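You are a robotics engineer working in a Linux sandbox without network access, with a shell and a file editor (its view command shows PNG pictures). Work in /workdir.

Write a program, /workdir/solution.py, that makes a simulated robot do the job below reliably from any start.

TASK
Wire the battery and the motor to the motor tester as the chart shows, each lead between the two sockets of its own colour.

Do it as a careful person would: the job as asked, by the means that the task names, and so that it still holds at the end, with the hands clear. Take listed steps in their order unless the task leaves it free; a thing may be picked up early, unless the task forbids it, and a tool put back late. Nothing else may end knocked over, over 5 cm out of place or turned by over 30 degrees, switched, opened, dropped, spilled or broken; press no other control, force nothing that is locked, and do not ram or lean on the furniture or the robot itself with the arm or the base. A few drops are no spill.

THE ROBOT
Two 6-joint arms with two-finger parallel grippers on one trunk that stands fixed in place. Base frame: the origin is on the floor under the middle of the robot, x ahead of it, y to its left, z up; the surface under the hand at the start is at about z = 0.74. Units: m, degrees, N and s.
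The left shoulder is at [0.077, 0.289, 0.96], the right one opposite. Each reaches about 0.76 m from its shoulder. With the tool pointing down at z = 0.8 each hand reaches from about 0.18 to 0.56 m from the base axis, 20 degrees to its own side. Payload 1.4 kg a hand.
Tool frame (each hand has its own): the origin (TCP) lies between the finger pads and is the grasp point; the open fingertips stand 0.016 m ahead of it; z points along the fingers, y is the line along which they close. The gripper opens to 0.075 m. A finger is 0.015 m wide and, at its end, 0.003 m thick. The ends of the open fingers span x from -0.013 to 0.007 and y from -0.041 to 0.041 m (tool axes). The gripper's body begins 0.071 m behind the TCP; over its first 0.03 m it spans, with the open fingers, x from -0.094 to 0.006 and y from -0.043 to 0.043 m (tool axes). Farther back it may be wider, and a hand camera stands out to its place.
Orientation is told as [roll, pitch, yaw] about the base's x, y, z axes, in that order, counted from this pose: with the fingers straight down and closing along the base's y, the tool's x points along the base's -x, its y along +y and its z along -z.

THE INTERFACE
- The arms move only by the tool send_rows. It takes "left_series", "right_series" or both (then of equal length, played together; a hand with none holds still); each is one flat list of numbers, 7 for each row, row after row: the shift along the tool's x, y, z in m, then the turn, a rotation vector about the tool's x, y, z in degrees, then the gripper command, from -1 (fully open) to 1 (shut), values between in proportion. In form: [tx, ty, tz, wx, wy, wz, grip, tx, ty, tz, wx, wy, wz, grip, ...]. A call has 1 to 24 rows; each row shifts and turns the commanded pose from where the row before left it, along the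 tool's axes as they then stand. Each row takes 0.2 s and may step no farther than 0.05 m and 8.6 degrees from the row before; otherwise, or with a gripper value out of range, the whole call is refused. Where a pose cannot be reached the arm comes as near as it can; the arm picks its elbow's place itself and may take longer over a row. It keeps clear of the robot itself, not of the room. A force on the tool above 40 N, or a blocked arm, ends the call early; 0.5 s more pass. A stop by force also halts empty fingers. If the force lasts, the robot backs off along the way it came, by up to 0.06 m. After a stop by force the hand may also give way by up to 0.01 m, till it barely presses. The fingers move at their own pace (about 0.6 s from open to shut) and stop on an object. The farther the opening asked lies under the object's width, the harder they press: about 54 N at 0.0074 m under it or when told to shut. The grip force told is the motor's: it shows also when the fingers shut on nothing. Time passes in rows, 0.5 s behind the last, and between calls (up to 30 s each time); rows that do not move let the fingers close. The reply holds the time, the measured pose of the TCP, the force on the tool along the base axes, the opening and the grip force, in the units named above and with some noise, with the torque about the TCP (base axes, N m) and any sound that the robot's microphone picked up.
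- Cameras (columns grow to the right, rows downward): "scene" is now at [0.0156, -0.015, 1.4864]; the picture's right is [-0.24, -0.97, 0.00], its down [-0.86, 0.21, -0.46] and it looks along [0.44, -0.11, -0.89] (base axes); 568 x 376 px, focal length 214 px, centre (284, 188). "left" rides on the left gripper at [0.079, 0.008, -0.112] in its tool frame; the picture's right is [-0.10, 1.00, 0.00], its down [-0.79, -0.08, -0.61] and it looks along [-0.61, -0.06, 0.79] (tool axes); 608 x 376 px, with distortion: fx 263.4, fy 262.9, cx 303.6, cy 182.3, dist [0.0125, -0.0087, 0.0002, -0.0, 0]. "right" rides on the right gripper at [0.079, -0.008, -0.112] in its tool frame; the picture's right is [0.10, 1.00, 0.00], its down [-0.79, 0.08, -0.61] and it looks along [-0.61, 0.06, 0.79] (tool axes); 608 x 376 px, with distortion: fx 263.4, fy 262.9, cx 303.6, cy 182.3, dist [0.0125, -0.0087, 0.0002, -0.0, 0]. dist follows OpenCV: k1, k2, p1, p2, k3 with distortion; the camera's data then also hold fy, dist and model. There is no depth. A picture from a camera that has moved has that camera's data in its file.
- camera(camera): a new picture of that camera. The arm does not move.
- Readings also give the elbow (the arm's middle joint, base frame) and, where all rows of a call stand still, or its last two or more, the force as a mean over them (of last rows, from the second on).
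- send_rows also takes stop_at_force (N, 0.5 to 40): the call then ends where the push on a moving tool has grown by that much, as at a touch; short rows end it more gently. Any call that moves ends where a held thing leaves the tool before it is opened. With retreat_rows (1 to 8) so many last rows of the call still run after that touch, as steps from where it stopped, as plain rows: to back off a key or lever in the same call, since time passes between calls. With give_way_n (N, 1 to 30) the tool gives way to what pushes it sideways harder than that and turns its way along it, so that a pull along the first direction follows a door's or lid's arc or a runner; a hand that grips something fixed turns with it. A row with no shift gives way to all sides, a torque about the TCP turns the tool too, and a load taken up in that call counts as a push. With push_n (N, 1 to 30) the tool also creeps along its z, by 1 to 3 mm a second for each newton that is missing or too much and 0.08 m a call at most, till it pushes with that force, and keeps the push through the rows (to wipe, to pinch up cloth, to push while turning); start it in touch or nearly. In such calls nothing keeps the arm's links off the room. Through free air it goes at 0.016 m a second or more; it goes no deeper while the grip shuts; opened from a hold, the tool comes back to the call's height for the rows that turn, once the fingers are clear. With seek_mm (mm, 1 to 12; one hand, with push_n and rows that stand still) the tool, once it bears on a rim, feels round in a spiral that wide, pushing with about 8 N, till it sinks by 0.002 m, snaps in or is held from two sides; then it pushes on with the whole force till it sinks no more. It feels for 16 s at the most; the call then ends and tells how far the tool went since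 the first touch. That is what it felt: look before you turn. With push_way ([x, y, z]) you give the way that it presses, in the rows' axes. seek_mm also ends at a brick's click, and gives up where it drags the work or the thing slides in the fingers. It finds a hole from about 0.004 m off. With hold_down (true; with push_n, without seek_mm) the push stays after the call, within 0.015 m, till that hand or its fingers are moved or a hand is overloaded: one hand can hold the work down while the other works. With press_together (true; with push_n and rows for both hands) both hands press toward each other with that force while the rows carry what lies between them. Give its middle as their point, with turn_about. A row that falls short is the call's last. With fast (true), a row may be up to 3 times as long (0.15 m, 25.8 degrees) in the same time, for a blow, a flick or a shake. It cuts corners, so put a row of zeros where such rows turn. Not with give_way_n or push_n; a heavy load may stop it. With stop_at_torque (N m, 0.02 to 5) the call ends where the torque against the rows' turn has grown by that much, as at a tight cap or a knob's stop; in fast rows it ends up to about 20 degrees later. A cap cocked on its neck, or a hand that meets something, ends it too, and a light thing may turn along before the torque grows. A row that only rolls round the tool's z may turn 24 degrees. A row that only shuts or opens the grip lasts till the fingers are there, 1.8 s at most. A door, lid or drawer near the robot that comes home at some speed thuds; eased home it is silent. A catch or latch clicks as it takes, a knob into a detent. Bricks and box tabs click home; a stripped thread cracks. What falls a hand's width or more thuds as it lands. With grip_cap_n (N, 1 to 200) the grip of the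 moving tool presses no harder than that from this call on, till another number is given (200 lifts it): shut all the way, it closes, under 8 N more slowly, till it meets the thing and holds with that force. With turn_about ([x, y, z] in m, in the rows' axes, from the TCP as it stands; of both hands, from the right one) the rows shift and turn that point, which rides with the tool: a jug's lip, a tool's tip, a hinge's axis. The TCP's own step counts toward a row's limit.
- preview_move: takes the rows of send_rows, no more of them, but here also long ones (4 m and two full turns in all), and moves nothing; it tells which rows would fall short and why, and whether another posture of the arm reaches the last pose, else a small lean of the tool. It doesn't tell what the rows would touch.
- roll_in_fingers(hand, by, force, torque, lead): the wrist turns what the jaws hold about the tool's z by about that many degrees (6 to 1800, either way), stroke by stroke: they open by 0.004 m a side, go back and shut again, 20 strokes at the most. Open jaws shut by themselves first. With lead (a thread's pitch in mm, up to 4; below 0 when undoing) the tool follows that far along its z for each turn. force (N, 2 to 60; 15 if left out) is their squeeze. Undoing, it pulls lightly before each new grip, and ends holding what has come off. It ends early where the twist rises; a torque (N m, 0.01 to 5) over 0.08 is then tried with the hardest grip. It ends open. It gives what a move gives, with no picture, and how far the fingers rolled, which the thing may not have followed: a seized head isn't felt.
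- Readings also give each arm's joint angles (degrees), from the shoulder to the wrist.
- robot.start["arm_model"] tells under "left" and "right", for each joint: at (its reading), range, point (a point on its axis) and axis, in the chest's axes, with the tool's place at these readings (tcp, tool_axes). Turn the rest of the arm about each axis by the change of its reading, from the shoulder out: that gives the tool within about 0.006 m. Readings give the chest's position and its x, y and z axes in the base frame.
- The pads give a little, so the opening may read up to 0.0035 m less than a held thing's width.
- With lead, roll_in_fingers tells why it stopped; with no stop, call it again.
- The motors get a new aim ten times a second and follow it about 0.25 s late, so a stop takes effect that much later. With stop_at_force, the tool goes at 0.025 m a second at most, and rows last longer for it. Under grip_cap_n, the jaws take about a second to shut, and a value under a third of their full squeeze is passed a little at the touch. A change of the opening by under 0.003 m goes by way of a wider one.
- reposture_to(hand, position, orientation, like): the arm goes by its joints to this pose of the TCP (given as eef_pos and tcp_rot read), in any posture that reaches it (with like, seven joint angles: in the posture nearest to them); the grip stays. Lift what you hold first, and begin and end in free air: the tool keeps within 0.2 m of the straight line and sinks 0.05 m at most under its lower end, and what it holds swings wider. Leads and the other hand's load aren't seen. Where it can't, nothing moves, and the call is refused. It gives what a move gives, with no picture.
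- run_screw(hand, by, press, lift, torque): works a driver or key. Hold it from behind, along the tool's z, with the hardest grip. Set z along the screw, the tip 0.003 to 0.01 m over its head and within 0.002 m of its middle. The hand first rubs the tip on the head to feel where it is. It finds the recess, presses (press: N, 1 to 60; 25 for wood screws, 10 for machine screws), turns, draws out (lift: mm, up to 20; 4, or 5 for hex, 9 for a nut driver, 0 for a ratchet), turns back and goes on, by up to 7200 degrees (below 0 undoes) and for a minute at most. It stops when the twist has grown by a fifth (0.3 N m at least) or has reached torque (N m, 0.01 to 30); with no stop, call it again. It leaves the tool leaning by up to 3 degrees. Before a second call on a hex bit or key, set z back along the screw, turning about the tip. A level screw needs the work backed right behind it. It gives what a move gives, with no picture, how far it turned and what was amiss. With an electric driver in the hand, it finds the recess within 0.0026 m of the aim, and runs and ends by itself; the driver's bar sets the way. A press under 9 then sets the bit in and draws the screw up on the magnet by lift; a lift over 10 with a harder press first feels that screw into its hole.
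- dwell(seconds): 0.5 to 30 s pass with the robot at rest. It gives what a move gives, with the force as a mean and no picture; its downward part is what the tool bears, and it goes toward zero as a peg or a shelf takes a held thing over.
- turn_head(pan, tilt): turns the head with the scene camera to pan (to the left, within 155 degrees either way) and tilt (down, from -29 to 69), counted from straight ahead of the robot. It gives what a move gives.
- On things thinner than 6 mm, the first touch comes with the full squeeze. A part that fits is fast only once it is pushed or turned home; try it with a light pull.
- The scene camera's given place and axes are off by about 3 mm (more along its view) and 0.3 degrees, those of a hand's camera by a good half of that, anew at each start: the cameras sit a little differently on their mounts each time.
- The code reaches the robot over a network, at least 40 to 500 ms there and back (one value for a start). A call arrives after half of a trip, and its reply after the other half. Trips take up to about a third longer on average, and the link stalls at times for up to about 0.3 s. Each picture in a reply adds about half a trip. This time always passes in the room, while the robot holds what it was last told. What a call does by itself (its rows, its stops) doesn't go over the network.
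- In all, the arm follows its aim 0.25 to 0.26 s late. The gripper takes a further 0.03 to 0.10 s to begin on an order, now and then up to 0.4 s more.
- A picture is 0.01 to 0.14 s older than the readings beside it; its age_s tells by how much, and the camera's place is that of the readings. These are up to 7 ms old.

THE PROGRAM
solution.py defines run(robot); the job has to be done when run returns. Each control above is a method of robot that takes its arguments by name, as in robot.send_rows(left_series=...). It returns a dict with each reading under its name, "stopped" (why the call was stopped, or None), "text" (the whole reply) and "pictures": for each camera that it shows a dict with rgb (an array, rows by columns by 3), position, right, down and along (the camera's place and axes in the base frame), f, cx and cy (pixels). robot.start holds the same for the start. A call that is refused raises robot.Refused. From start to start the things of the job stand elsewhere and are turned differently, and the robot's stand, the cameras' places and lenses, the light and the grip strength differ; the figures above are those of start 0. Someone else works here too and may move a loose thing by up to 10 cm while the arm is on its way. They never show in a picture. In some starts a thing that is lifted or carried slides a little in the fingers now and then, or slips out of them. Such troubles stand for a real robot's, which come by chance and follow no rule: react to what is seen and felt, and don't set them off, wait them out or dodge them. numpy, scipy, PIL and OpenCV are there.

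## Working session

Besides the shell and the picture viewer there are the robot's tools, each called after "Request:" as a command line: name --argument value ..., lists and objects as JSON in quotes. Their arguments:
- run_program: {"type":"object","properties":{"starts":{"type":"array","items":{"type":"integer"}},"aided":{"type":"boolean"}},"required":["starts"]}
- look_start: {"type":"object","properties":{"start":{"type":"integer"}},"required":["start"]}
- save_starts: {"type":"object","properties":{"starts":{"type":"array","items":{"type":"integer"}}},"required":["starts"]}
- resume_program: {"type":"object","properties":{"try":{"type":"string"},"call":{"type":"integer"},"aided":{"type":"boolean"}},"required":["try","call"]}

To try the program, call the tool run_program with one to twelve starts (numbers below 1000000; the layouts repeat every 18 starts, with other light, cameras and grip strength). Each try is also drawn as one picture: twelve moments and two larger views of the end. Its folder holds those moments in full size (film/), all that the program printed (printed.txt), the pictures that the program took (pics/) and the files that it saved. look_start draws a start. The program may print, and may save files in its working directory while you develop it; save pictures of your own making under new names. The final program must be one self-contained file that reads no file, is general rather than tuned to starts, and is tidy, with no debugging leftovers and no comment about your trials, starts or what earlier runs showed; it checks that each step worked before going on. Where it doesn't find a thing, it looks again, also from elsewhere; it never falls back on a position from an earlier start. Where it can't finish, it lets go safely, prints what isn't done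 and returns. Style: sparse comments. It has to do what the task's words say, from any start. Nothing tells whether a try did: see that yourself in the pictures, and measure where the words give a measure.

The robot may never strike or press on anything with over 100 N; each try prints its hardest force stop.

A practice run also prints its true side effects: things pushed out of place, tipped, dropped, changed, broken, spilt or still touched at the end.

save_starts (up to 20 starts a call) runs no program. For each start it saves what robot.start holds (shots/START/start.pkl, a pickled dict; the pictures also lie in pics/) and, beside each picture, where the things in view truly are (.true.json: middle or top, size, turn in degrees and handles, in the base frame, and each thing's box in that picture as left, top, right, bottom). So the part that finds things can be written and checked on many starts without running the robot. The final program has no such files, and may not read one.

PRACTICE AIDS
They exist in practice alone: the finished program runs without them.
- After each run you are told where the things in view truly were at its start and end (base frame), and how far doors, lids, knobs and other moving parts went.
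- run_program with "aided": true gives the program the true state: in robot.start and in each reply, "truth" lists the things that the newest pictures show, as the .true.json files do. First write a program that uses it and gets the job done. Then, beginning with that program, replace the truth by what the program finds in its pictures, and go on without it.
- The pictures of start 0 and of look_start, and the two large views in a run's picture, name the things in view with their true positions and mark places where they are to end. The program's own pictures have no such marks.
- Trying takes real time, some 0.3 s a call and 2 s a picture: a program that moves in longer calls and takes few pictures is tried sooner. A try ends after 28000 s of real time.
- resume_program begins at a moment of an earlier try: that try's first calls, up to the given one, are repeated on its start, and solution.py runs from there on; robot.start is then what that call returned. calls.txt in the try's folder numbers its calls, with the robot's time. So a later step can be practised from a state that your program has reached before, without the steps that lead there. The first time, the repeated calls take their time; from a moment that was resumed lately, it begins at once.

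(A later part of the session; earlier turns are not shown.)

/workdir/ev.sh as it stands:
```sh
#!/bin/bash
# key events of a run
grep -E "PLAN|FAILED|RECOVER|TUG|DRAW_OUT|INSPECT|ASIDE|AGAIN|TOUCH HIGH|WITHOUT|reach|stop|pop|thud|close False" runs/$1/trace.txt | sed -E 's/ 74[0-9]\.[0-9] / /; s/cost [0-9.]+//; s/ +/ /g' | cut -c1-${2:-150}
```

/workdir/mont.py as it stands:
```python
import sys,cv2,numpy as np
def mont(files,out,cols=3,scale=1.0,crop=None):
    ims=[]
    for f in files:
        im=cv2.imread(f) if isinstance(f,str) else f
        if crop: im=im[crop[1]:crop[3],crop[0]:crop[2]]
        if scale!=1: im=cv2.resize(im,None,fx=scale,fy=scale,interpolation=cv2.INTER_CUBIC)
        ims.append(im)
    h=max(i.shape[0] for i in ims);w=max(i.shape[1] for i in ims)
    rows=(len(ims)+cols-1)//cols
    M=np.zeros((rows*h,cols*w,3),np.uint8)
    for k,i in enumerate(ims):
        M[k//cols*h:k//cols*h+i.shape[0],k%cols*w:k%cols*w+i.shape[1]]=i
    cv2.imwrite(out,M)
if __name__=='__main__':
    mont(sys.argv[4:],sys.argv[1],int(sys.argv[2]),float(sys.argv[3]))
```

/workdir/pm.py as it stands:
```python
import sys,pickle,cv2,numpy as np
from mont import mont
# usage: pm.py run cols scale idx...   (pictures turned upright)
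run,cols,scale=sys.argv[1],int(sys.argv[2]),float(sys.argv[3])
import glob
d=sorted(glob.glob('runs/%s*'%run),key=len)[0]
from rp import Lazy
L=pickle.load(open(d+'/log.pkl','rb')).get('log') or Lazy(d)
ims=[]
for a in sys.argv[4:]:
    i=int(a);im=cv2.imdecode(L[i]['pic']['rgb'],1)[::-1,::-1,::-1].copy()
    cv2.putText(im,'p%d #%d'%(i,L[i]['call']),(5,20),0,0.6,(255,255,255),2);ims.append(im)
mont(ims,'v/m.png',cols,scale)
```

Request:
run_program --starts '[22,23,25,28,29,30,21,26,31,33,18,24]' --aided true

```text
start 22: the program ran to its end; ended at 685 s after 420 calls; force stops 0; side effects: none; picture: runs/017_start22/film.png
truly, at the start (base frame, m): black lead middle [0.23, 0.191, 0.743]; black plug middle [0.321, 0.208, 0.746], turned -95.0 degrees; black plug middle [0.317, 0.16, 0.746], turned -95.0 degrees; orange lead middle [0.362, 0.178, 0.743]; orange plug middle [0.447, 0.164, 0.746], turned -115.0 degrees; orange plug middle [0.427, 0.12, 0.746], turned -115.0 degrees; red lead middle [0.263, 0.066, 0.744]; red plug middle [0.354, 0.084, 0.746], turned -93.0 degrees; red plug middle [0.35, 0.036, 0.746], turned -94.0 degrees; blue lead middle [0.342, 0.089, 0.743]; blue plug middle [0.433, 0.075, 0.746], turned -113.0 degrees; blue plug middle [0.414, 0.031, 0.746], turned -113.0 degrees; yellow lead middle [0.237, -0.124, 0.743]; yellow plug middle [0.327, -0.101, 0.746], turned -90.0 degrees; yellow plug middle [0.326, -0.149, 0.746], turned -90.0 degrees; brown card tray left inner wall middle [0.363, -0.286, 0.741], turned to 0.0 degrees (shut 90.0, open 0.0)
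truly, at the end (base frame, m): black lead middle [0.396, 0.159, 0.76]; black plug middle [0.481, 0.22, 0.77], turned -89.0 degrees; black plug middle [0.48, 0.094, 0.77], turned -89.0 degrees; orange lead middle [0.417, -0.083, 0.758]; orange plug middle [0.481, -0.143, 0.77], turned -90.0 degrees; orange plug middle [0.481, -0.002, 0.77], turned -89.0 degrees; red lead middle [0.414, 0.196, 0.76]; red plug middle [0.48, 0.122, 0.77], turned -91.0 degrees; red plug middle [0.481, 0.25, 0.77], turned -89.0 degrees; blue lead middle [0.399, -0.017, 0.758]; blue plug middle [0.481, 0.054, 0.77], turned -90.0 degrees; blue plug middle [0.481, -0.087, 0.77], turned -90.0 degrees; yellow lead middle [0.398, -0.044, 0.759]; yellow plug middle [0.481, 0.026, 0.77], turned -90.0 degrees; yellow plug middle [0.481, -0.115, 0.77], turned -90.0 degrees; brown card tray left front ear middle [0.274, -0.347, 0.741], turned to 0.0 degrees (shut 90.0, open 0.0)
truly, parts that move: brown card tray left inner wall turns from 90 (shut) to 0 (open) degrees: 0 at the start, 0 to 0 on the way, 0 at the end; brown card tray left front ear turns from 90 (shut) to 0 (open) degrees: 0 at the start, 0 to 0 on the way, 0 at the end
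END calls 420 pictures 90 filled 10 real 1060 cpu 39

start 23: the program ran to its end; ended at 685 s after 437 calls; force stops 0; side effects: none; picture: runs/017_start23/film.png
truly, at the start (base frame, m): black lead middle [0.283, 0.379, 0.743]; black plug middle [0.375, 0.375, 0.746], turned -107.0 degrees; black plug middle [0.361, 0.329, 0.746], turned -107.0 degrees; orange lead middle [0.271, 0.205, 0.743]; orange plug middle [0.363, 0.217, 0.746], turned -97.0 degrees; orange plug middle [0.357, 0.169, 0.746], turned -97.0 degrees; red lead middle [0.231, 0.12, 0.743]; red plug middle [0.322, 0.131, 0.746], turned -99.0 degrees; red plug middle [0.315, 0.083, 0.746], turned -99.0 degrees; blue lead middle [0.223, 0.031, 0.743]; blue plug middle [0.315, 0.04, 0.746], turned -99.0 degrees; blue plug middle [0.308, -0.007, 0.746], turned -99.0 degrees; yellow lead middle [0.241, -0.069, 0.743]; yellow plug middle [0.334, -0.064, 0.746], turned -102.0 degrees; yellow plug middle [0.324, -0.111, 0.746], turned -102.0 degrees; brown card tray left inner wall middle [0.313, -0.236, 0.741], turned to 0.0 degrees (shut 90.0, open 0.0)
truly, at the end (base frame, m): black lead middle [0.358, 0.203, 0.765]; black plug middle [0.431, 0.144, 0.77], turned -90.0 degrees; black plug middle [0.43, 0.27, 0.77], turned -89.0 degrees; orange lead middle [0.358, -0.026, 0.767]; orange plug middle [0.431, -0.093, 0.77], turned -90.0 degrees; orange plug middle [0.431, 0.048, 0.77], turned -89.0 degrees; red lead middle [0.348, 0.236, 0.755]; red plug middle [0.43, 0.3, 0.77], turned -89.0 degrees; red plug middle [0.431, 0.172, 0.77], turned -91.0 degrees; blue lead middle [0.352, 0.037, 0.755]; blue plug middle [0.431, 0.104, 0.77], turned -89.0 degrees;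 blue plug middle [0.431, -0.037, 0.77], turned -90.0 degrees; yellow lead middle [0.349, 0.005, 0.756]; yellow plug middle [0.431, 0.076, 0.77], turned -89.0 degrees; yellow plug middle [0.43, -0.065, 0.77], turned -90.0 degrees; brown card tray left outer wall middle [0.313, -0.295, 0.741], turned to 0.0 degrees (shut 90.0, open 0.0)
truly, parts that move: brown card tray left inner wall turns from 90 (shut) to 0 (open) degrees: 0 at the start, 0 to 0 on the way, 0 at the end; brown card tray left outer wall turns from 90 (shut) to 0 (open) degrees: 0 at the start, 0 to 0 on the way, 0 at the end
END calls 437 pictures 103 filled 10 real 1119 cpu 41

start 25: the program ran to its end; ended at 688 s after 387 calls; force stops 0; side effects: none; picture: runs/017_start25/film.png
truly, at the start (base frame, m): black lead middle [0.335, 0.136, 0.743]; black plug middle [0.421, 0.171, 0.746], turned -83.0 degrees; black plug middle [0.427, 0.123, 0.746], turned -83.0 degrees; orange lead middle [0.298, 0.04, 0.745]; orange plug middle [0.372, 0.088, 0.746], turned -71.0 degrees; orange plug middle [0.384, 0.072, 0.746], turned -58.0 degrees; red lead middle [0.318, -0.001, 0.743]; red plug middle [0.41, -0.018, 0.746], turned -115.0 degrees; red plug middle [0.389, -0.061, 0.746], turned -116.0 degrees; blue lead middle [0.34, -0.119, 0.747]; blue plug middle [0.43, -0.105, 0.746], turned -97.0 degrees; blue plug middle [0.425, -0.153, 0.746], turned -97.0 degrees; yellow lead middle [0.226, -0.153, 0.743]; yellow plug middle [0.317, -0.134, 0.746], turned -93.0 degrees; yellow plug middle [0.315, -0.182, 0.746], turned -93.0 degrees; brown card tray left inner wall middle [0.363, -0.386, 0.741], turned to 0.0 degrees (shut 90.0, open 0.0)
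truly, at the end (base frame, m): black lead middle [0.411, 0.054, 0.758]; black plug middle [0.481, -0.006, 0.77], turned -90.0 degrees; black plug middle [0.481, 0.12, 0.77], turned -89.0 degrees; orange lead middle [0.408, -0.173, 0.763]; orange plug middle [0.481, -0.243, 0.77], turned -91.0 degrees; orange plug middle [0.48, -0.102, 0.77], turned -89.0 degrees; red lead middle [0.396, 0.085, 0.763]; red plug middle [0.48, 0.15, 0.77], turned -89.0 degrees; red plug middle [0.481, 0.022, 0.77], turned -90.0 degrees; blue lead middle [0.401, -0.117, 0.753]; blue plug middle [0.481, -0.046, 0.77], turned -90.0 degrees; blue plug middle [0.481, -0.187, 0.77], turned -90.0 degrees; yellow lead middle [0.398, -0.145, 0.769]; yellow plug middle [0.481, -0.074, 0.77], turned -90.0 degrees; yellow plug middle [0.481, -0.215, 0.77], turned -90.0 degrees; brown card tray left inner wall middle [0.363, -0.386, 0.741], turned to 0.0 degrees (shut 90.0, open 0.0)
truly, parts that move: brown card tray left inner wall turns from 90 (shut) to 0 (open) degrees: 0 at the start, 0 to 0 on the way, 0 at the end
END calls 387 pictures 85 filled 10 real 1045 cpu 38

start 28: the program ran to its end; ended at 1009 s after 668 calls; force stops 0; side effects: none; picture: runs/017_start28/film.png
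truly, at the start (base frame, m): black lead middle [0.273, 0.119, 0.743]; black plug middle [0.363, 0.142, 0.746], turned -90.0 degrees; black plug middle [0.362, 0.094, 0.746], turned -90.0 degrees; orange lead middle [0.298, 0.001, 0.743]; orange plug middle [0.381, 0.042, 0.746], turned -78.0 degrees; orange plug middle [0.391, -0.005, 0.746], turned -79.0 degrees; red lead middle [0.241, -0.056, 0.743]; red plug middle [0.332, -0.038, 0.746], turned -93.0 degrees; red plug middle [0.327, -0.085, 0.746], turned -94.0 degrees; blue lead middle [0.265, -0.132, 0.743]; blue plug middle [0.358, -0.129, 0.746], turned -103.0 degrees; blue plug middle [0.347, -0.176, 0.746], turned -103.0 degrees; yellow lead middle [0.301, -0.216, 0.743]; yellow plug middle [0.388, -0.246, 0.746], turned -124.0 degrees; yellow plug middle [0.361, -0.286, 0.746], turned -124.0 degrees; brown card tray left inner wall middle [0.313, -0.436, 0.741], turned to 0.0 degrees (shut 90.0, open 0.0)
truly, at the end (base frame, m): black lead middle [0.363, 0.001, 0.758]; black plug middle [0.431, -0.056, 0.77], turned -90.0 degrees; black plug middle [0.431, 0.07, 0.77], turned -89.0 degrees; orange lead middle [0.36, -0.224, 0.764]; orange plug middle [0.431, -0.293, 0.77], turned -91.0 degrees; orange plug middle [0.431, -0.152, 0.77], turned -90.0 degrees; red lead middle [0.346, 0.035, 0.764]; red plug middle [0.431, 0.1, 0.77], turned -89.0 degrees; red plug middle [0.431, -0.028, 0.77], turned -90.0 degrees; blue lead middle [0.41, -0.154, 0.771]; blue plug middle [0.431, -0.096, 0.77], turned -89.0 degrees; blue plug middle [0.431, -0.237, 0.77], turned -91.0 degrees; yellow lead middle [0.348, -0.197, 0.756]; yellow plug middle [0.428, -0.124, 0.77], turned -89.0 degrees; yellow plug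 middle [0.431, -0.265, 0.77], turned -90.0 degrees; brown card tray left inner wall middle [0.313, -0.436, 0.741], turned to 0.0 degrees (shut 90.0, open 0.0)
truly, parts that move: brown card tray left inner wall turns from 90 (shut) to 0 (open) degrees: 0 at the start, 0 to 0 on the way, 0 at the end
Not sure: 1 of the plugs in the sockets did not snap in.
END calls 668 pictures 122 filled 10 real 1562 cpu 42

start 29: the program ran to its end; ended at 667 s after 420 calls; force stops 0; side effects: none; picture: runs/017_start29/film.png
truly, at the start (base frame, m): black lead middle [0.332, 0.356, 0.743]; black plug middle [0.423, 0.34, 0.746], turned -115.0 degrees; black plug middle [0.403, 0.296, 0.746], turned -115.0 degrees; orange lead middle [0.281, 0.177, 0.743]; orange plug middle [0.367, 0.213, 0.746], turned -82.0 degrees; orange plug middle [0.374, 0.165, 0.746], turned -82.0 degrees; red lead middle [0.325, 0.114, 0.743]; red plug middle [0.417, 0.121, 0.746], turned -100.0 degrees; red plug middle [0.408, 0.074, 0.746], turned -100.0 degrees; blue lead middle [0.348, 0.018, 0.743]; blue plug middle [0.439, 0.031, 0.746], turned -97.0 degrees; blue plug middle [0.434, -0.017, 0.746], turned -97.0 degrees; yellow lead middle [0.31, -0.138, 0.743]; yellow plug middle [0.388, -0.089, 0.746], turned -72.0 degrees; yellow plug middle [0.403, -0.134, 0.746], turned -72.0 degrees; brown card tray front wall middle [0.272, -0.42, 0.741], turned to 0.0 degrees (shut 90.0, open 0.0)
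truly, at the end (base frame, m): black lead middle [0.411, 0.202, 0.759]; black plug middle [0.48, 0.144, 0.77], turned -90.0 degrees; black plug middle [0.481, 0.27, 0.77], turned -89.0 degrees; orange lead middle [0.402, -0.02, 0.771]; orange plug middle [0.48, -0.093, 0.77], turned -90.0 degrees; orange plug middle [0.481, 0.048, 0.77], turned -90.0 degrees; red lead middle [0.412, 0.241, 0.76]; red plug middle [0.48, 0.172, 0.77], turned -91.0 degrees; blue lead middle [0.399, 0.035, 0.759]; blue plug middle [0.481, 0.104, 0.77], turned -90.0 degrees; blue plug middle [0.481, -0.037, 0.77], turned -90.0 degrees; yellow lead middle [0.413, 0.004, 0.761]; yellow plug middle [0.481, -0.065, 0.77], turned -91.0 degrees; yellow plug middle [0.481, 0.076, 0.77], turned -89.0 degrees; brown card tray left front ear middle [0.274, -0.297, 0.741], turned to 0.0 degrees (shut 90.0, open 0.0); brown card tray front wall middle [0.272, -0.42, 0.741], turned to 0.0 degrees (shut 90.0, open 0.0)
truly, parts that move: brown card tray front wall turns from 90 (shut) to 0 (open) degrees: 0 at the start, 0 to 0 on the way, 0 at the end; brown card tray left front ear turns from 90 (shut) to 0 (open) degrees: 0 at the start, 0 to 0 on the way, 0 at the end; brown card tray left inner wall turns from 90 (shut) to 0 (open) degrees: 0 at the start, 0 to 0 on the way, 0 at the end
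END calls 420 pictures 102 filled 10 real 1029 cpu 40

start 30: the program ran to its end; ended at 596 s after 343 calls; force stops 0; side effects: none; picture: runs/017_start30/film.png
truly, at the start (base frame, m): black lead middle [0.266, 0.169, 0.743]; black plug middle [0.353, 0.137, 0.746], turned -125.0 degrees; black plug middle [0.325, 0.098, 0.746], turned -125.0 degrees; orange lead middle [0.267, 0.054, 0.743]; orange plug middle [0.359, 0.044, 0.746], turned -111.0 degrees; orange plug middle [0.342, -0.001, 0.746], turned -111.0 degrees; red lead middle [0.332, -0.039, 0.743]; red plug middle [0.424, -0.051, 0.746], turned -112.0 degrees; red plug middle [0.406, -0.095, 0.746], turned -112.0 degrees; blue lead middle [0.293, -0.196, 0.743]; blue plug middle [0.382, -0.169, 0.746], turned -88.0 degrees; blue plug middle [0.383, -0.217, 0.746], turned -88.0 degrees; yellow lead middle [0.319, -0.297, 0.743]; yellow plug middle [0.405, -0.261, 0.746], turned -82.0 degrees; yellow plug middle [0.412, -0.308, 0.746], turned -82.0 degrees; brown card tray left inner wall middle [0.363, -0.436, 0.741], turned to 0.0 degrees (shut 90.0, open 0.0)
truly, at the end (base frame, m): black lead middle [0.412, 0.002, 0.757]; black plug middle [0.48, -0.056, 0.77], turned -91.0 degrees; black plug middle [0.481, 0.07, 0.77], turned -89.0 degrees; orange lead middle [0.439, -0.237, 0.777]; orange plug middle [0.481, -0.152, 0.77], turned -89.0 degrees; orange plug middle [0.481, -0.293, 0.77], turned -161.0 degrees; red lead middle [0.396, 0.035, 0.761]; red plug middle [0.48, 0.1, 0.77], turned -89.0 degrees; red plug middle [0.481, -0.028, 0.77], turned -90.0 degrees; blue lead middle [0.399, -0.166, 0.759]; blue plug middle [0.481, -0.096, 0.77], turned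 -89.0 degrees; blue plug middle [0.481, -0.237, 0.77], turned -90.0 degrees; yellow lead middle [0.398, -0.194, 0.76]; yellow plug middle [0.481, -0.124, 0.77], turned -90.0 degrees; yellow plug middle [0.481, -0.265, 0.77], turned -91.0 degrees; brown card tray left inner wall middle [0.363, -0.436, 0.741], turned to 0.0 degrees (shut 90.0, open 0.0)
truly, parts that move: brown card tray left inner wall turns from 90 (shut) to 0 (open) degrees: 0 at the start, 0 to 0 on the way, 0 at the end
END calls 343 pictures 79 filled 10 real 851 cpu 37

start 21: the program ran to its end; ended at 1187 s after 609 calls; force stops 0; side effects: none; picture: runs/017_start21/film.png
truly, at the start (base frame, m): black lead middle [0.219, 0.197, 0.743]; black plug middle [0.311, 0.205, 0.746], turned -100.0 degrees; black plug middle [0.303, 0.158, 0.746], turned -100.0 degrees; orange lead middle [0.33, 0.082, 0.743]; orange plug middle [0.418, 0.112, 0.746], turned -86.0 degrees; orange plug middle [0.422, 0.064, 0.746], turned -86.0 degrees; red lead middle [0.271, -0.02, 0.743]; red plug middle [0.339, 0.046, 0.746], turned -59.0 degrees; red plug middle [0.36, 0.0, 0.746], turned -60.0 degrees; blue lead middle [0.352, -0.009, 0.743]; blue plug middle [0.445, -0.01, 0.746], turned -106.0 degrees; blue plug middle [0.432, -0.056, 0.746], turned -105.0 degrees; yellow lead middle [0.334, -0.092, 0.743]; yellow plug middle [0.422, -0.121, 0.746], turned -124.0 degrees; yellow plug middle [0.396, -0.162, 0.746], turned -124.0 degrees; brown card tray left inner wall middle [0.363, -0.336, 0.741], turned to 0.0 degrees (shut 90.0, open 0.0)
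truly, at the end (base frame, m): black lead middle [0.397, 0.103, 0.761]; black plug middle [0.481, 0.17, 0.77], turned -89.0 degrees; black plug middle [0.481, 0.044, 0.77], turned -90.0 degrees; orange lead middle [0.413, -0.125, 0.76]; orange plug middle [0.481, -0.193, 0.77], turned -90.0 degrees; orange plug middle [0.48, -0.052, 0.77], turned -89.0 degrees; red lead middle [0.397, 0.136, 0.759]; red plug middle [0.48, 0.2, 0.77], turned -89.0 degrees; red plug middle [0.481, 0.072, 0.77], turned -91.0 degrees; blue lead middle [0.399, -0.067, 0.759]; blue plug middle [0.481, 0.004, 0.77], turned -90.0 degrees; blue plug middle [0.481, -0.137, 0.77], turned -90.0 degrees; yellow lead middle [0.398, -0.098, 0.756]; yellow plug middle [0.48, -0.024, 0.77], turned -89.0 degrees; yellow plug middle [0.48, -0.165, 0.77], turned -90.0 degrees; brown card tray left front ear middle [0.274, -0.397, 0.741], turned to 0.0 degrees (shut 90.0, open 0.0)
truly, parts that move: brown card tray left inner wall turns from 90 (shut) to 0 (open) degrees: 0 at the start, 0 to 0 on the way, 0 at the end; brown card tray left front ear turns from 90 (shut) to 0 (open) degrees: 0 at the start, 0 to 0 on the way, 0 at the end
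END calls 609 pictures 139 filled 10 real 1581 cpu 58

start 26: the program ran to its end; ended at 949 s after 543 calls; force stops 0; side effects: none; picture: runs/017_start26/film.png
truly, at the start (base frame, m): black lead middle [0.218, 0.256, 0.743]; black plug middle [0.311, 0.259, 0.746], turned -103.0 degrees; black plug middle [0.3, 0.213, 0.746], turned -103.0 degrees; orange lead middle [0.305, 0.136, 0.745]; orange plug middle [0.39, 0.165, 0.746], turned -85.0 degrees; orange plug middle [0.394, 0.117, 0.746], turned -85.0 degrees; red lead middle [0.235, 0.143, 0.743]; red plug middle [0.326, 0.16, 0.746], turned -95.0 degrees; red plug middle [0.322, 0.112, 0.746], turned -95.0 degrees; blue lead middle [0.25, 0.026, 0.743]; blue plug middle [0.34, 0.046, 0.746], turned -92.0 degrees; blue plug middle [0.338, -0.002, 0.746], turned -92.0 degrees; yellow lead middle [0.26, -0.108, 0.743]; yellow plug middle [0.346, -0.073, 0.746], turned -83.0 degrees; yellow plug middle [0.352, -0.12, 0.746], turned -83.0 degrees; brown card tray left inner wall middle [0.313, -0.286, 0.741], turned to 0.0 degrees (shut 90.0, open 0.0)
truly, at the end (base frame, m): black lead middle [0.36, 0.153, 0.759]; black plug middle [0.431, 0.094, 0.77], turned -91.0 degrees; black plug middle [0.431, 0.22, 0.77], turned -89.0 degrees; orange lead middle [0.358, -0.075, 0.768]; orange plug middle [0.431, -0.143, 0.77], turned -90.0 degrees; orange plug middle [0.431, -0.002, 0.77], turned -89.0 degrees; red lead middle [0.238, 0.137, 0.743]; red plug middle [0.328, 0.125, 0.746], turned -109.0 degrees; red plug middle [0.321, 0.112, 0.746], turned -93.0 degrees; blue lead middle [0.35, -0.016, 0.755]; blue plug middle [0.431, 0.054, 0.77], turned -89.0 degrees;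 blue plug middle [0.431, -0.087, 0.77], turned -91.0 degrees; yellow lead middle [0.349, -0.045, 0.757]; yellow plug middle [0.431, 0.026, 0.77], turned -90.0 degrees; yellow plug middle [0.431, -0.115, 0.77], turned -90.0 degrees; brown card tray left front ear middle [0.224, -0.347, 0.741], turned to 0.0 degrees (shut 90.0, open 0.0)
truly, parts that move: brown card tray left inner wall turns from 90 (shut) to 0 (open) degrees: 0 at the start, 0 to 0 on the way, 0 at the end; brown card tray left outer wall turns from 90 (shut) to 0 (open) degrees: 0 at the start, 0 to 0 on the way, 0 at the end; brown card tray left front ear turns from 90 (shut) to 0 (open) degrees: 0 at the start, 0 to 0 on the way, 0 at the end
Not done: the red lead is not plugged into the battery.
Not done: the red lead is not plugged into the tester.
END calls 543 pictures 173 filled 8 real 1284 cpu 106

start 31: the program ran to its end; ended at 1768 s after 867 calls; force stops 0; side effects: none; picture: runs/017_start31/film.png
truly, at the start (base frame, m): black lead middle [0.266, 0.071, 0.744]; black plug middle [0.329, 0.137, 0.746], turned -59.0 degrees; black plug middle [0.355, 0.099, 0.746], turned -59.0 degrees; orange lead middle [0.258, 0.02, 0.744]; orange plug middle [0.351, 0.032, 0.746], turned -97.0 degrees; orange plug middle [0.343, -0.016, 0.746], turned -98.0 degrees; red lead middle [0.329, -0.109, 0.743]; red plug middle [0.415, -0.074, 0.746], turned -83.0 degrees; red plug middle [0.421, -0.122, 0.746], turned -83.0 degrees; blue lead middle [0.301, -0.193, 0.743]; blue plug middle [0.39, -0.168, 0.746], turned -89.0 degrees; blue plug middle [0.391, -0.216, 0.746], turned -89.0 degrees; yellow lead middle [0.233, -0.308, 0.743]; yellow plug middle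 [0.301, -0.244, 0.746], turned -62.0 degrees; yellow plug middle [0.324, -0.286, 0.746], turned -62.0 degrees; brown card tray left inner wall middle [0.363, -0.436, 0.741], turned to 0.0 degrees (shut 90.0, open 0.0)
truly, at the end (base frame, m): black lead middle [0.441, -0.036, 0.764]; black plug middle [0.48, 0.069, 0.77], turned -88.0 degrees; black plug middle [0.48, -0.056, 0.77], turned -90.0 degrees; orange lead middle [0.445, -0.185, 0.767]; orange plug middle [0.481, -0.152, 0.77], turned -91.0 degrees; red lead middle [0.438, 0.025, 0.762]; red plug middle [0.481, 0.1, 0.77], turned -89.0 degrees; red plug middle [0.481, -0.028, 0.77], turned -90.0 degrees; blue lead middle [0.402, -0.164, 0.758]; blue plug middle [0.481, -0.096, 0.77], turned -89.0 degrees; blue plug middle [0.48, -0.237, 0.77], turned -91.0 degrees; yellow lead middle [0.384, -0.141, 0.757]; yellow plug middle [0.48, -0.124, 0.77], turned -89.0 degrees; yellow plug middle [0.432, -0.205, 0.768], turned -99.0 degrees; brown card tray left inner wall middle [0.363, -0.436, 0.741], turned to 0.0 degrees (shut 90.0, open 0.0); brown card tray left front ear middle [0.274, -0.497, 0.741], turned to 0.0 degrees (shut 90.0, open 0.0)
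truly, parts that move: brown card tray left inner wall turns from 90 (shut) to 0 (open) degrees: 0 at the start, 0 to 0 on the way, 0 at the end; brown card tray left front ear turns from 90 (shut) to 0 (open) degrees: 0 at the start, 0 to 0 on the way, 0 at the end
Stopped, a move was refused: time cap
Not done: the yellow lead is not plugged into the motor.
END calls 867 pictures 242 filled 9 real 3026 cpu 71

start 33: the program ran to its end; ended at 1225 s after 716 calls; force stops 0; side effects: none; picture: runs/017_start33/film.png
truly, at the start (base frame, m): black lead middle [0.274, 0.194, 0.743]; black plug middle [0.34, 0.259, 0.746], turned -59.0 degrees; black plug middle [0.363, 0.219, 0.746], turned -59.0 degrees; orange lead middle [0.352, 0.18, 0.744]; orange plug middle [0.44, 0.191, 0.746], turned -96.0 degrees; orange plug middle [0.441, 0.177, 0.746], turned -79.0 degrees; red lead middle [0.352, 0.028, 0.749]; red plug middle [0.433, 0.072, 0.746], turned -77.0 degrees; red plug middle [0.443, 0.025, 0.746], turned -77.0 degrees; blue lead middle [0.241, 0.042, 0.743]; blue plug middle [0.332, 0.058, 0.746], turned -95.0 degrees; blue plug middle [0.328, 0.011, 0.746], turned -95.0 degrees; yellow lead middle [0.246, -0.036, 0.743]; yellow plug middle [0.339, -0.04, 0.746], turned -107.0 degrees; yellow plug middle [0.324, -0.086, 0.746], turned -107.0 degrees; brown card tray left inner wall middle [0.363, -0.286, 0.741], turned to 0.0 degrees (shut 90.0, open 0.0)
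truly, at the end (base frame, m): black lead middle [0.401, 0.141, 0.776]; black plug middle [0.48, 0.22, 0.77], turned -90.0 degrees; black plug middle [0.481, 0.094, 0.77], turned -90.0 degrees; orange lead middle [0.408, -0.061, 0.759]; orange plug middle [0.481, -0.143, 0.77], turned 89.0 degrees; orange plug middle [0.481, -0.002, 0.77], turned -89.0 degrees; red lead middle [0.415, 0.2, 0.77]; red plug middle [0.481, 0.122, 0.77], turned -91.0 degrees; red plug middle [0.481, 0.25, 0.77], turned -90.0 degrees; blue lead middle [0.409, -0.024, 0.766]; blue plug middle [0.481, -0.087, 0.77], turned -90.0 degrees; blue plug middle [0.481, 0.054, 0.77], turned -89.0 degrees; yellow lead middle [0.403, -0.045, 0.753]; yellow plug middle [0.48, 0.026, 0.77], turned -90.0 degrees; yellow plug middle [0.481, -0.115, 0.77], turned -91.0 degrees; brown card tray left front ear middle [0.274, -0.347, 0.741], turned to 0.0 degrees (shut 90.0, open 0.0)
truly, parts that move: brown card tray left inner wall turns from 90 (shut) to 0 (open) degrees: 0 at the start, 0 to 0 on the way, 0 at the end; brown card tray left front ear turns from 90 (shut) to 0 (open) degrees: 0 at the start, 0 to 0 on the way, 0 at the end
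END calls 716 pictures 168 filled 10 real 1854 cpu 63

start 18: the program ran to its end; ended at 703 s after 377 calls; force stops 0; side effects: none; picture: runs/017_start18/film.png
truly, at the start (base frame, m): black lead middle [0.349, 0.218, 0.743]; black plug middle [0.438, 0.244, 0.746], turned -89.0 degrees; black plug middle [0.438, 0.196, 0.746], turned -89.0 degrees; orange lead middle [0.321, 0.086, 0.743]; orange plug middle [0.411, 0.064, 0.746], turned -118.0 degrees; orange plug middle [0.389, 0.022, 0.746], turned -118.0 degrees; red lead middle [0.356, -0.057, 0.743]; red plug middle [0.444, -0.026, 0.746], turned -86.0 degrees; red plug middle [0.447, -0.074, 0.746], turned -86.0 degrees; blue lead middle [0.302, -0.124, 0.743]; blue plug middle [0.393, -0.114, 0.746], turned -98.0 degrees; blue plug middle [0.386, -0.161, 0.746], turned -98.0 degrees; yellow lead middle [0.295, -0.308, 0.743]; yellow plug middle [0.36, -0.242, 0.746], turned -59.0 degrees; yellow plug middle [0.385, -0.284, 0.746], turned -59.0 degrees; brown card tray left inner wall middle [0.363, -0.386, 0.741], turned to 0.0 degrees (shut 90.0, open 0.0)
truly, at the end (base frame, m): black lead middle [0.405, 0.057, 0.77]; black plug middle [0.481, -0.006, 0.77], turned -91.0 degrees; black plug middle [0.479, 0.12, 0.77], turned -89.0 degrees; orange lead middle [0.424, -0.192, 0.761]; orange plug middle [0.48, -0.243, 0.77], turned -90.0 degrees; orange plug middle [0.481, -0.102, 0.77], turned -90.0 degrees; red lead middle [0.414, 0.083, 0.759]; red plug middle [0.481, 0.022, 0.77], turned -91.0 degrees; red plug middle [0.481, 0.15, 0.77], turned -89.0 degrees; blue lead middle [0.399, -0.113, 0.76]; blue plug middle [0.481, -0.046, 0.77], turned -90.0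 degrees; blue plug middle [0.481, -0.187, 0.77], turned -90.0 degrees; yellow lead middle [0.412, -0.143, 0.762]; yellow plug middle [0.481, -0.215, 0.77], turned -91.0 degrees; yellow plug middle [0.48, -0.074, 0.77], turned -89.0 degrees; brown card tray left inner wall middle [0.363, -0.386, 0.741], turned to 0.0 degrees (shut 90.0, open 0.0)
truly, parts that move: brown card tray left inner wall turns from 90 (shut) to 0 (open) degrees: 0 at the start, 0 to 0 on the way, 0 at the end
END calls 377 pictures 86 filled 10 real 1003 cpu 40

start 24: the program ran to its end; ended at 1233 s after 739 calls; force stops 1, the hardest at 45 N; side effects: none; picture: runs/017_start24/film.png
truly, at the start (base frame, m): black lead middle [0.385, 0.33, 0.743]; black plug middle [0.471, 0.297, 0.746], turned -126.0 degrees; black plug middle [0.443, 0.258, 0.746], turned -126.0 degrees; orange lead middle [0.402, 0.123, 0.743]; orange plug middle [0.473, 0.177, 0.746], turned -62.0 degrees; orange plug middle [0.496, 0.135, 0.746], turned -62.0 degrees; red lead middle [0.315, 0.084, 0.743]; red plug middle [0.407, 0.079, 0.746], turned -108.0 degrees; red plug middle [0.392, 0.033, 0.746], turned -108.0 degrees; blue lead middle [0.406, -0.029, 0.743]; blue plug middle [0.485, 0.029, 0.746], turned -66.0 degrees; blue plug middle [0.491, -0.018, 0.746], turned -63.0 degrees; yellow lead middle [0.399, -0.142, 0.746]; yellow plug middle [0.483, -0.111, 0.746], turned 121.0 degrees; yellow plug middle [0.48, -0.135, 0.748], turned 82.0 degrees; brown card tray front wall middle [0.323, -0.47, 0.741], turned to 0.0 degrees (shut 90.0, open 0.0)
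truly, at the end (base frame, m): black lead middle [0.466, 0.163, 0.761]; black plug middle [0.531, 0.095, 0.77], turned -92.0 degrees; black plug middle [0.531, 0.22, 0.77], turned -90.0 degrees; orange lead middle [0.462, -0.078, 0.767]; orange plug middle [0.529, -0.143, 0.77], turned -90.0 degrees; orange plug middle [0.531, -0.002, 0.77], turned -89.0 degrees; red lead middle [0.472, 0.182, 0.764]; red plug middle [0.531, 0.25, 0.77], turned -87.0 degrees; red plug middle [0.531, 0.122, 0.77], turned -90.0 degrees; blue lead middle [0.449, -0.015, 0.757]; blue plug middle [0.531, 0.054, 0.77], turned -89.0 degrees; blue plug middle [0.531, -0.087, 0.77], turned -90.0 degrees; yellow lead middle [0.449, -0.052, 0.762]; yellow plug middle [0.531, -0.115, 0.77], turned 90.0 degrees; yellow plug middle [0.531, 0.026, 0.77], turned 90.0 degrees; brown card tray left front ear middle [0.324, -0.347, 0.741], turned to 0.0 degrees (shut 90.0, open 0.0)
truly, parts that move: brown card tray front wall turns from 90 (shut) to 0 (open) degrees: 0 at the start, 0 to 0 on the way, 0 at the end; brown card tray left front ear turns from 90 (shut) to 0 (open) degrees: 0 at the start, 0 to 0 on the way, 0 at the end; brown card tray left inner wall turns from 90 (shut) to 0 (open) degrees: 0 at the start, 0 to 0 on the way, 0 at the end
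END calls 739 pictures 198 filled 10 real 1655 cpu 92
```

```bash
cd /workdir; ./ev.sh 017_start26 140 | awk '!/TUG red/' | head -60; sed -n '/RECOVER red/,$p' runs/017_start26/trace.txt | head -50 | cut -c1-150
```

```text
#16 p6 t=20 PLAN right blue (339 45 y-3 p0.4) lean 20 tester blu[340 46 746 y-2 t90] blu[338 -2 746 y-2 t90]
#45 p12 t=67 PLAN right blue (380 -35 y-37 p0.1) lean 20 motor blu[431 54 770 y0 t91] blu[377 -36 746 y-38 t90]
#76 p18 t=118 PLAN right yellow (344 -73 y-3 p27.1) lean 20 tester yel[346 -73 746 y7 t90] yel[352 -120 746 y7 t90]
 #84 p20 TOUCH HIGH 4.1
#112 p25 t=182 PLAN right yellow (353 -105 y-51 p17.0) lean 20 motor yel[431 26 770 y0 t92] yel[352 -111 746 y-57 t90]
#141 p31 t=230 PLAN right orange (396 120 y6 p0.4) lean 20 tester ora[390 165 746 y5 t90] ora[394 117 746 y5 t90]
#173 p38 t=280 PLAN right orange (380 145 y53 p0.4) lean 20 motor ora[378 144 746 y52 t90] ora[431 -2 770 y0 t91]
 #198 p43 AGAIN ('motor', 'orange') 11.0 1
#212 p45 t=355 PLAN left black (301 215 y-11 p0.4) lean -4 None RELAY (349 230 746.0 y0 p0.0) bla[311 259 746 y-13 t90] bla[300 213 746 y-13
#235 p49 t=391 PLAN left black (345 230 y6 p0.3) lean 20 battery bla[335 269 746 y4 t90] bla[343 228 746 y6 t90]
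#265 p55 t=437 PLAN left black (383 306 y36 p0.2) lean 20 tester bla[381 306 746 y36 t90] bla[431 220 770 y1 t90]
#293 p61 t=486 PLAN left red (321 115 y-1 p0.4) lean 8 None RELAY (344 255 746.0 y0 p0.0) red[328 125 746 y-19 t90] red[321 112 746 y-3 t90]
 #296 p62 PICK FAILED h 47.2 red[328 125 746 y-19 t90] red[321 112 746 y-3 t90]
#296 p62 t=490 PLAN left red (327 128 y-18 p0.6) lean 20 battery red[328 125 746 y-19 t90] red[321 112 746 y-3 t90]
 #300 p63 PICK FAILED h 46.7 red[328 125 746 y-19 t90] red[321 112 746 y-3 t90]
#300 p63 t=495 RECOVER red red[328 125 746 y-19 t90] red[321 112 746 y-3 t90]
#303 p64 t=498 RECOVER red red[328 125 746 y-19 t90] red[321 112 746 y-3 t90]
#305 p65 t=502 RECOVER red red[328 125 746 y-19 t90] red[321 112 746 y-3 t90]
#307 p66 t=507 RECOVER red red[328 125 746 y-19 t90] red[321 112 746 y-3 t90]
#309 p67 t=510 RECOVER red red[328 125 746 y-19 t90] red[321 112 746 y-3 t90]
#311 p68 t=514 RECOVER red red[328 125 746 y-19 t90] red[321 112 746 y-3 t90]
#313 p69 t=518 RECOVER red red[328 125 746 y-19 t90] red[321 112 746 y-3 t90]
#316 p70 t=523 RECOVER red red[328 125 746 y-19 t90] red[321 112 746 y-3 t90]
#319 p71 t=529 RECOVER red red[328 125 746 y-19 t90] red[321 112 746 y-3 t90]
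#321 p72 t=531 RECOVER red red[328 125 746 y-19 t90] red[321 112 746 y-3 t90]
#323 p73 t=535 RECOVER red red[328 125 746 y-19 t90] red[321 112 746 y-3 t90]
#325 p74 t=540 RECOVER red red[328 125 746 y-19 t90] red[321 112 746 y-3 t90]
#328 p75 t=545 RECOVER red red[328 125 746 y-19 t90] red[321 112 746 y-3 t90]
#331 p76 t=550 RECOVER red red[328 125 746 y-19 t90] red[321 112 746 y-3 t90]
#333 p77 t=554 RECOVER red red[328 125 746 y-19 t90] red[321 112 746 y-3 t90]
#335 p78 t=558 RECOVER red red[328 125 746 y-19 t90] red[321 112 746 y-3 t90]
#337 p79 t=562 RECOVER red red[328 125 746 y-19 t90] red[321 112 746 y-3 t90]
#339 p80 t=565 RECOVER red red[328 125 746 y-19 t90] red[321 112 746 y-3 t90]
#341 p81 t=569 RECOVER red red[328 125 746 y-19 t90] red[321 112 746 y-3 t90]
#343 p82 t=574 RECOVER red red[328 125 746 y-19 t90] red[321 112 746 y-3 t90]
#345 p83 t=578 RECOVER red red[328 125 746 y-19 t90] red[321 112 746 y-3 t90]
#347 p84 t=580 RECOVER red red[328 125 746 y-19 t90] red[321 112 746 y-3 t90]
#349 p85 t=584 RECOVER red red[328 125 746 y-19 t90] red[321 112 746 y-3 t90]
#351 p86 t=589 RECOVER red red[328 125 746 y-19 t90] red[321 112 746 y-3 t90]
#353 p87 t=593 RECOVER red red[328 125 746 y-19 t90] red[321 112 746 y-3 t90]
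#355 p88 t=596 RECOVER red red[328 125 746 y-19 t90] red[321 112 746 y-3 t90]
#357 p89 t=600 RECOVER red red[328 125 746 y-19 t90] red[321 112 746 y-3 t90]
#360 p90 t=606 RECOVER red red[328 125 746 y-19 t90] red[321 112 746 y-3 t90]
#363 p91 t=611 RECOVER red red[328 125 746 y-19 t90] red[321 112 746 y-3 t90]
#365 p92 t=614 RECOVER red red[328 125 746 y-19 t90] red[321 112 746 y-3 t90]
#367 p93 t=618 RECOVER red red[328 125 746 y-19 t90] red[321 112 746 y-3 t90]
#369 p94 t=623 RECOVER red red[328 125 746 y-19 t90] red[321 112 746 y-3 t90]
#372 p95 t=628 RECOVER red red[328 125 746 y-19 t90] red[321 112 746 y-3 t90]
#375 p96 t=633 RECOVER red red[328 125 746 y-19 t90] red[321 112 746 y-3 t90]
#377 p97 t=637 RECOVER red red[328 125 746 y-19 t90] red[321 112 746 y-3 t90]
#379 p98 t=642 RECOVER red red[328 125 746 y-19 t90] red[321 112 746 y-3 t90]
#381 p99 t=646 RECOVER red red[328 125 746 y-19 t90] red[321 112 746 y-3 t90]
#383 p100 t=649 RECOVER red red[328 125 746 y-19 t90] red[321 112 746 y-3 t90]
#385 p101 t=653 RECOVER red red[328 125 746 y-19 t90] red[321 112 746 y-3 t90]
#387 p102 t=658 RECOVER red red[328 125 746 y-19 t90] red[321 112 746 y-3 t90]
#389 p103 t=661 RECOVER red red[328 125 746 y-19 t90] red[321 112 746 y-3 t90]
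#391 p104 t=664 RECOVER red red[328 125 746 y-19 t90] red[321 112 746 y-3 t90]
#393 p105 t=668 RECOVER red red[328 125 746 y-19 t90] red[321 112 746 y-3 t90]
#395 p106 t=673 RECOVER red red[328 125 746 y-19 t90] red[321 112 746 y-3 t90]
#397 p107 t=677 RECOVER red red[328 125 746 y-19 t90] red[321 112 746 y-3 t90]
#300 p63 t=495 RECOVER red red[328 125 746 y-19 t90] red[321 112 746 y-3 t90]
    #303 p64 scan left red(327 127 y-18 q0.83 c0.44 v0.00) red(321 115 y-2 q0.80 c0.26 v0.00)
#303 p64 TUG red red[328 125 746 y-19 t90] red[321 112 746 y-3 t90]
#303 p64 tug done red red[328 125 746 y-19 t90] red[321 112 746 y-3 t90]
#303 p64 t=498 RECOVER red red[328 125 746 y-19 t90] red[321 112 746 y-3 t90]
    #305 p65 scan left red(328 128 y-18 q0.84 c0.39 v0.00) red(321 116 y-2 q0.81 c0.21 v0.00)
#305 p65 TUG red red[328 125 746 y-19 t90] red[321 112 746 y-3 t90]
#305 p65 tug done red red[328 125 746 y-19 t90] red[321 112 746 y-3 t90]
#305 p65 t=502 RECOVER red red[328 125 746 y-19 t90] red[321 112 746 y-3 t90]
    #307 p66 scan left red(328 128 y-18 q0.84 c0.39 v0.00) red(321 116 y-2 q0.81 c0.21 v0.00)
#307 p66 TUG red red[328 125 746 y-19 t90] red[321 112 746 y-3 t90]
#307 p66 tug done red red[328 125 746 y-19 t90] red[321 112 746 y-3 t90]
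#307 p66 t=507 RECOVER red red[328 125 746 y-19 t90] red[321 112 746 y-3 t90]
    #309 p67 scan left red(314 116 y-3 q0.80 c0.24 v0.00) red(320 128 y-19 q0.78 c0.34 v0.00)
#309 p67 TUG red red[328 125 746 y-19 t90] red[321 112 746 y-3 t90]
#309 p67 tug done red red[328 125 746 y-19 t90] red[321 112 746 y-3 t90]
#309 p67 t=510 RECOVER red red[328 125 746 y-19 t90] red[321 112 746 y-3 t90]
    #311 p68 scan left red(321 115 y-2 q0.83 c0.27 v0.00) red(327 128 y-19 q0.80 c0.45 v0.00)
#311 p68 TUG red red[328 125 746 y-19 t90] red[321 112 746 y-3 t90]
#311 p68 tug done red red[328 125 746 y-19 t90] red[321 112 746 y-3 t90]
#311 p68 t=514 RECOVER red red[328 125 746 y-19 t90] red[321 112 746 y-3 t90]
    #313 p69 scan left red(327 128 y-18 q0.82 c0.39 v0.00) red(321 115 y-2 q0.82 c0.23 v0.00)
#313 p69 TUG red red[328 125 746 y-19 t90] red[321 112 746 y-3 t90]
#313 p69 tug done red red[328 125 746 y-19 t90] red[321 112 746 y-3 t90]
#313 p69 t=518 RECOVER red red[328 125 746 y-19 t90] red[321 112 746 y-3 t90]
    #316 p70 scan right red(327 128 y-18 q0.82 c0.39 v0.00) red(321 115 y-2 q0.82 c0.23 v0.00)
#316 p70 TUG red red[328 125 746 y-19 t90] red[321 112 746 y-3 t90]
#316 p70 tug done red red[328 125 746 y-19 t90] red[321 112 746 y-3 t90]
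#316 p70 t=523 RECOVER red red[328 125 746 y-19 t90] red[321 112 746 y-3 t90]
    #319 p71 scan left red(322 113 y-2 q0.79 c0.24 v0.00) red(328 126 y-21 q0.71 c0.49 v0.00)
#319 p71 TUG red red[328 125 746 y-19 t90] red[321 112 746 y-3 t90]
#319 p71 tug done red red[328 125 746 y-19 t90] red[321 112 746 y-3 t90]
#319 p71 t=529 RECOVER red red[328 125 746 y-19 t90] red[321 112 746 y-3 t90]
    #321 p72 scan left red(320 115 y-2 q0.83 c0.26 v0.00) red(326 128 y-17 q0.83 c0.42 v0.00)
#321 p72 TUG red red[328 125 746 y-19 t90] red[321 112 746 y-3 t90]
#321 p72 tug done red red[328 125 746 y-19 t90] red[321 112 746 y-3 t90]
#321 p72 t=531 RECOVER red red[328 125 746 y-19 t90] red[321 112 746 y-3 t90]
    #323 p73 scan left red(320 117 y-2 q0.84 c0.23 v0.00) red(327 129 y-18 q0.83 c0.36 v0.00)
#323 p73 TUG red red[328 125 746 y-19 t90] red[321 112 746 y-3 t90]
#323 p73 tug done red red[328 125 746 y-19 t90] red[321 112 746 y-3 t90]
#323 p73 t=535 RECOVER red red[328 125 746 y-19 t90] red[321 112 746 y-3 t90]
    #325 p74 scan left red(320 117 y-2 q0.84 c0.23 v0.00) red(327 129 y-18 q0.83 c0.36 v0.00)
#325 p74 TUG red red[328 125 746 y-19 t90] red[321 112 746 y-3 t90]
#325 p74 tug done red red[328 125 746 y-19 t90] red[321 112 746 y-3 t90]
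#325 p74 t=540 RECOVER red red[328 125 746 y-19 t90] red[321 112 746 y-3 t90]
    #328 p75 scan right red(320 117 y-2 q0.84 c0.23 v0.00) red(327 129 y-18 q0.83 c0.36 v0.00)
#328 p75 TUG red red[328 125 746 y-19 t90] red[321 112 746 y-3 t90]
#328 p75 tug done red red[328 125 746 y-19 t90] red[321 112 746 y-3 t90]
#328 p75 t=545 RECOVER red red[328 125 746 y-19 t90] red[321 112 746 y-3 t90]
    #331 p76 scan left red(320 116 y-2 q0.83 c0.22 v0.00) red(326 128 y-17 q0.81 c0.41 v0.00)
```

```bash
cd /workdir; python3 pm.py 017_start26 2 1.0 62 63 64 66
```

```text
(no output)
```

View /workdir/v/m.png

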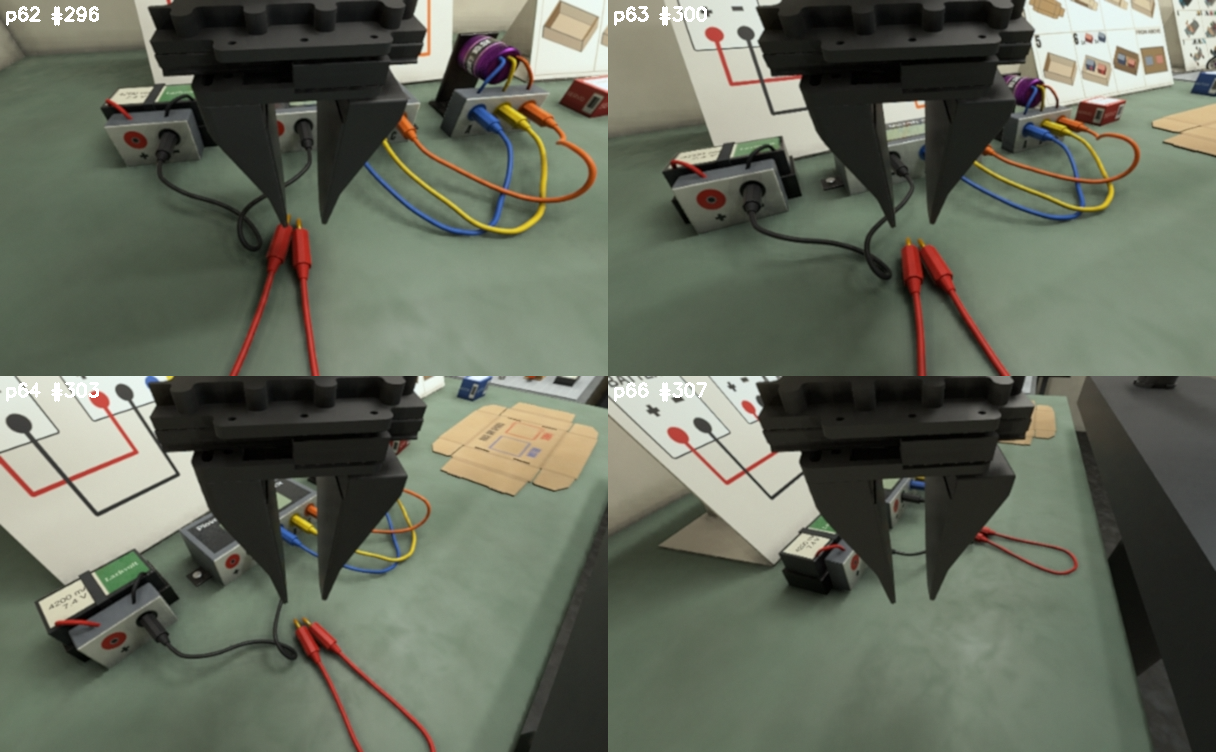

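```bash
cd /workdir; ./ev.sh 017_start31 140
```

```text
#18 p7 t=34 PLAN right blue (390 -174 y1 p0.2) lean 20 tester blu[390 -168 746 y1 t90] blu[391 -216 746 y1 t90]
#50 p14 t=97 PLAN right blue (404 -219 y-55 p0.5) lean 20 motor blu[480 -96 770 y0 t91] blu[396 -214 746 y-56 t90]
#79 p20 t=157 PLAN right orange (349 -21 y-9 p0.2) lean 20 tester ora[351 32 746 y-7 t87] ora[343 -16 746 y-8 t90]
#108 p26 t=220 PLAN right orange (392 37 y75 p0.1) lean 20 motor ora[384 41 746 y74 t88] ora[481 -152 770 y0 t91]
#139 p33 t=292 PLAN right black (320 -95 y106 p0.5) lean 20 tester bla[312 -91 746 y105 t87] bla[357 -78 747 y101 t84]
 #142 p34 PICK FAILED h 45.4 bla[312 -91 746 y105 t87] bla[357 -78 747 y101 t84]
#142 p34 t=301 PLAN right black (365 -82 y101 p8.0) lean 20 tester bla[312 -91 746 y105 t87] bla[357 -78 747 y101 t84]
#171 p40 t=359 PLAN right black (308 -104 y121 p0.3) lean 20 battery bla[299 -96 746 y121 t90] bla[481 -56 770 y1 t90]
#201 p46 t=428 PLAN right yellow (333 -292 y32 p-0.0) lean 20 tester yel[301 -244 746 y28 t90] yel[324 -286 746 y28 t90]
 #280 p76 PLUG_IN FAILED ('tester', 'yellow') yel[410 -186 747 y-76 t84] yel[467 -131 771 y-1 t94]
 #280 p76 ASIDE yellow
#291 p77 t=607 PLAN left red (417 -82 y23 p0.0) lean 20 battery red[411 -83 746 y23 t90] red[423 -121 746 y27 t90]
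#324 p84 t=677 PLAN left red (451 10 y-23 p-0.2) lean 20 tester red[481 100 770 y1 t90] red[448 4 746 y-24 t90]
 #332 p86 TOUCH HIGH 9.7
 #332 p86 PICK FAILED h 9.7 red[481 100 770 y1 t90] red[448 3 746 y-25 t90]
#332 p86 t=693 PLAN left red (452 11 y-22 p0.7) lean 20 tester red[481 100 770 y1 t90] red[448 3 746 y-25 t90]
 #341 p88 TOUCH HIGH 8.3
 #341 p88 PICK FAILED h 8.3 red[481 100 770 y1 t90] red[448 2 746 y-26 t90]
#341 p88 t=708 PLAN left red (451 10 y-24 p0.7) lean 20 tester red[481 100 770 y1 t90] red[448 2 746 y-26 t90]
 #350 p90 TOUCH HIGH 4.9
 #355 p91 TOUCH HIGH 4.1
 #360 p92 TOUCH HIGH 6.7
 #360 p92 PICK FAILED h 0.4 red[481 100 770 y1 t90] red[450 -5 746 y-29 t90]
#363 p93 t=748 RECOVER red red[481 100 770 y1 t90] red[449 -2 746 y-29 t90]
#365 p94 t=752 INSPECT 2
#371 p97 DRAW_OUT ('battery', 'red') red[481 100 770 y1 t90] red[449 -2 746 y-29 t90]
 #381 left ['heard: pop'] [-2.2, 0.4, 1.0]
#405 p103 t=848 PLAN right red (372 163 y118 p-0.3) lean 26 tester red[481 100 770 y1 t90] red[372 159 746 y117 t90]
 #414 p105 TOUCH HIGH 3.2
#440 p110 t=922 PLAN right yellow (432 -157 y-43 p-0.1) lean 20 tester yel[425 -164 746 y-45 t90] yel[404 -188 746 y-31 t88]
 #521 p141 PLUG_IN FAILED ('tester', 'yellow') yel[458 -126 772 y-1 t91] yel[437 -199 747 y-15 t85]
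 #521 p141 ASIDE yellow
#532 p142 t=1093 PLAN right yellow (419 -79 y7 p-0.1) lean 20 tester yel[413 -86 746 y5 t90] yel[469 -159 748 y125 t70]
 #613 p173 PLUG_IN FAILED ('tester', 'yellow') yel[454 -126 773 y0 t90] yel[475 -132 748 y70 t73]
 #613 p173 ASIDE yellow
#624 p174 t=1264 PLAN right yellow (431 -61 y14 p24.0) lean 20 tester yel[423 -68 749 y26 t67] yel[474 -106 748 y57 t77]
 #632 p176 TOUCH HIGH 5.5
 #721 p203 PLUG_IN FAILED ('tester', 'yellow') yel[443 -125 770 y5 t85] yel[468 -111 747 y69 t83]
 #721 p203 ASIDE yellow
#732 p204 t=1485 PLAN right yellow (415 -49 y24 p19.8) lean 20 tester yel[407 -57 749 y36 t69] yel[474 -103 748 y54 t80]
 #802 p227 AGAIN ('tester', 'yellow') 8.5 1
#817 p229 t=1652 RECOVER yellow yel[480 -124 770 y0 t89] yel[474 -109 747 y80 t80]
#819 p230 t=1656 RECOVER yellow yel[480 -124 770 y0 t89] yel[474 -109 747 y79 t81]
#821 p231 t=1660 INSPECT 2
#829 p235 DRAW_OUT ('tester', 'yellow') yel[480 -124 770 y0 t89] yel[474 -110 747 y79 t81]
 #839 right ['heard: pop'] [1.9, 1.7, 2.0]
 #844 p237 BRING FAILED w 11.0
```

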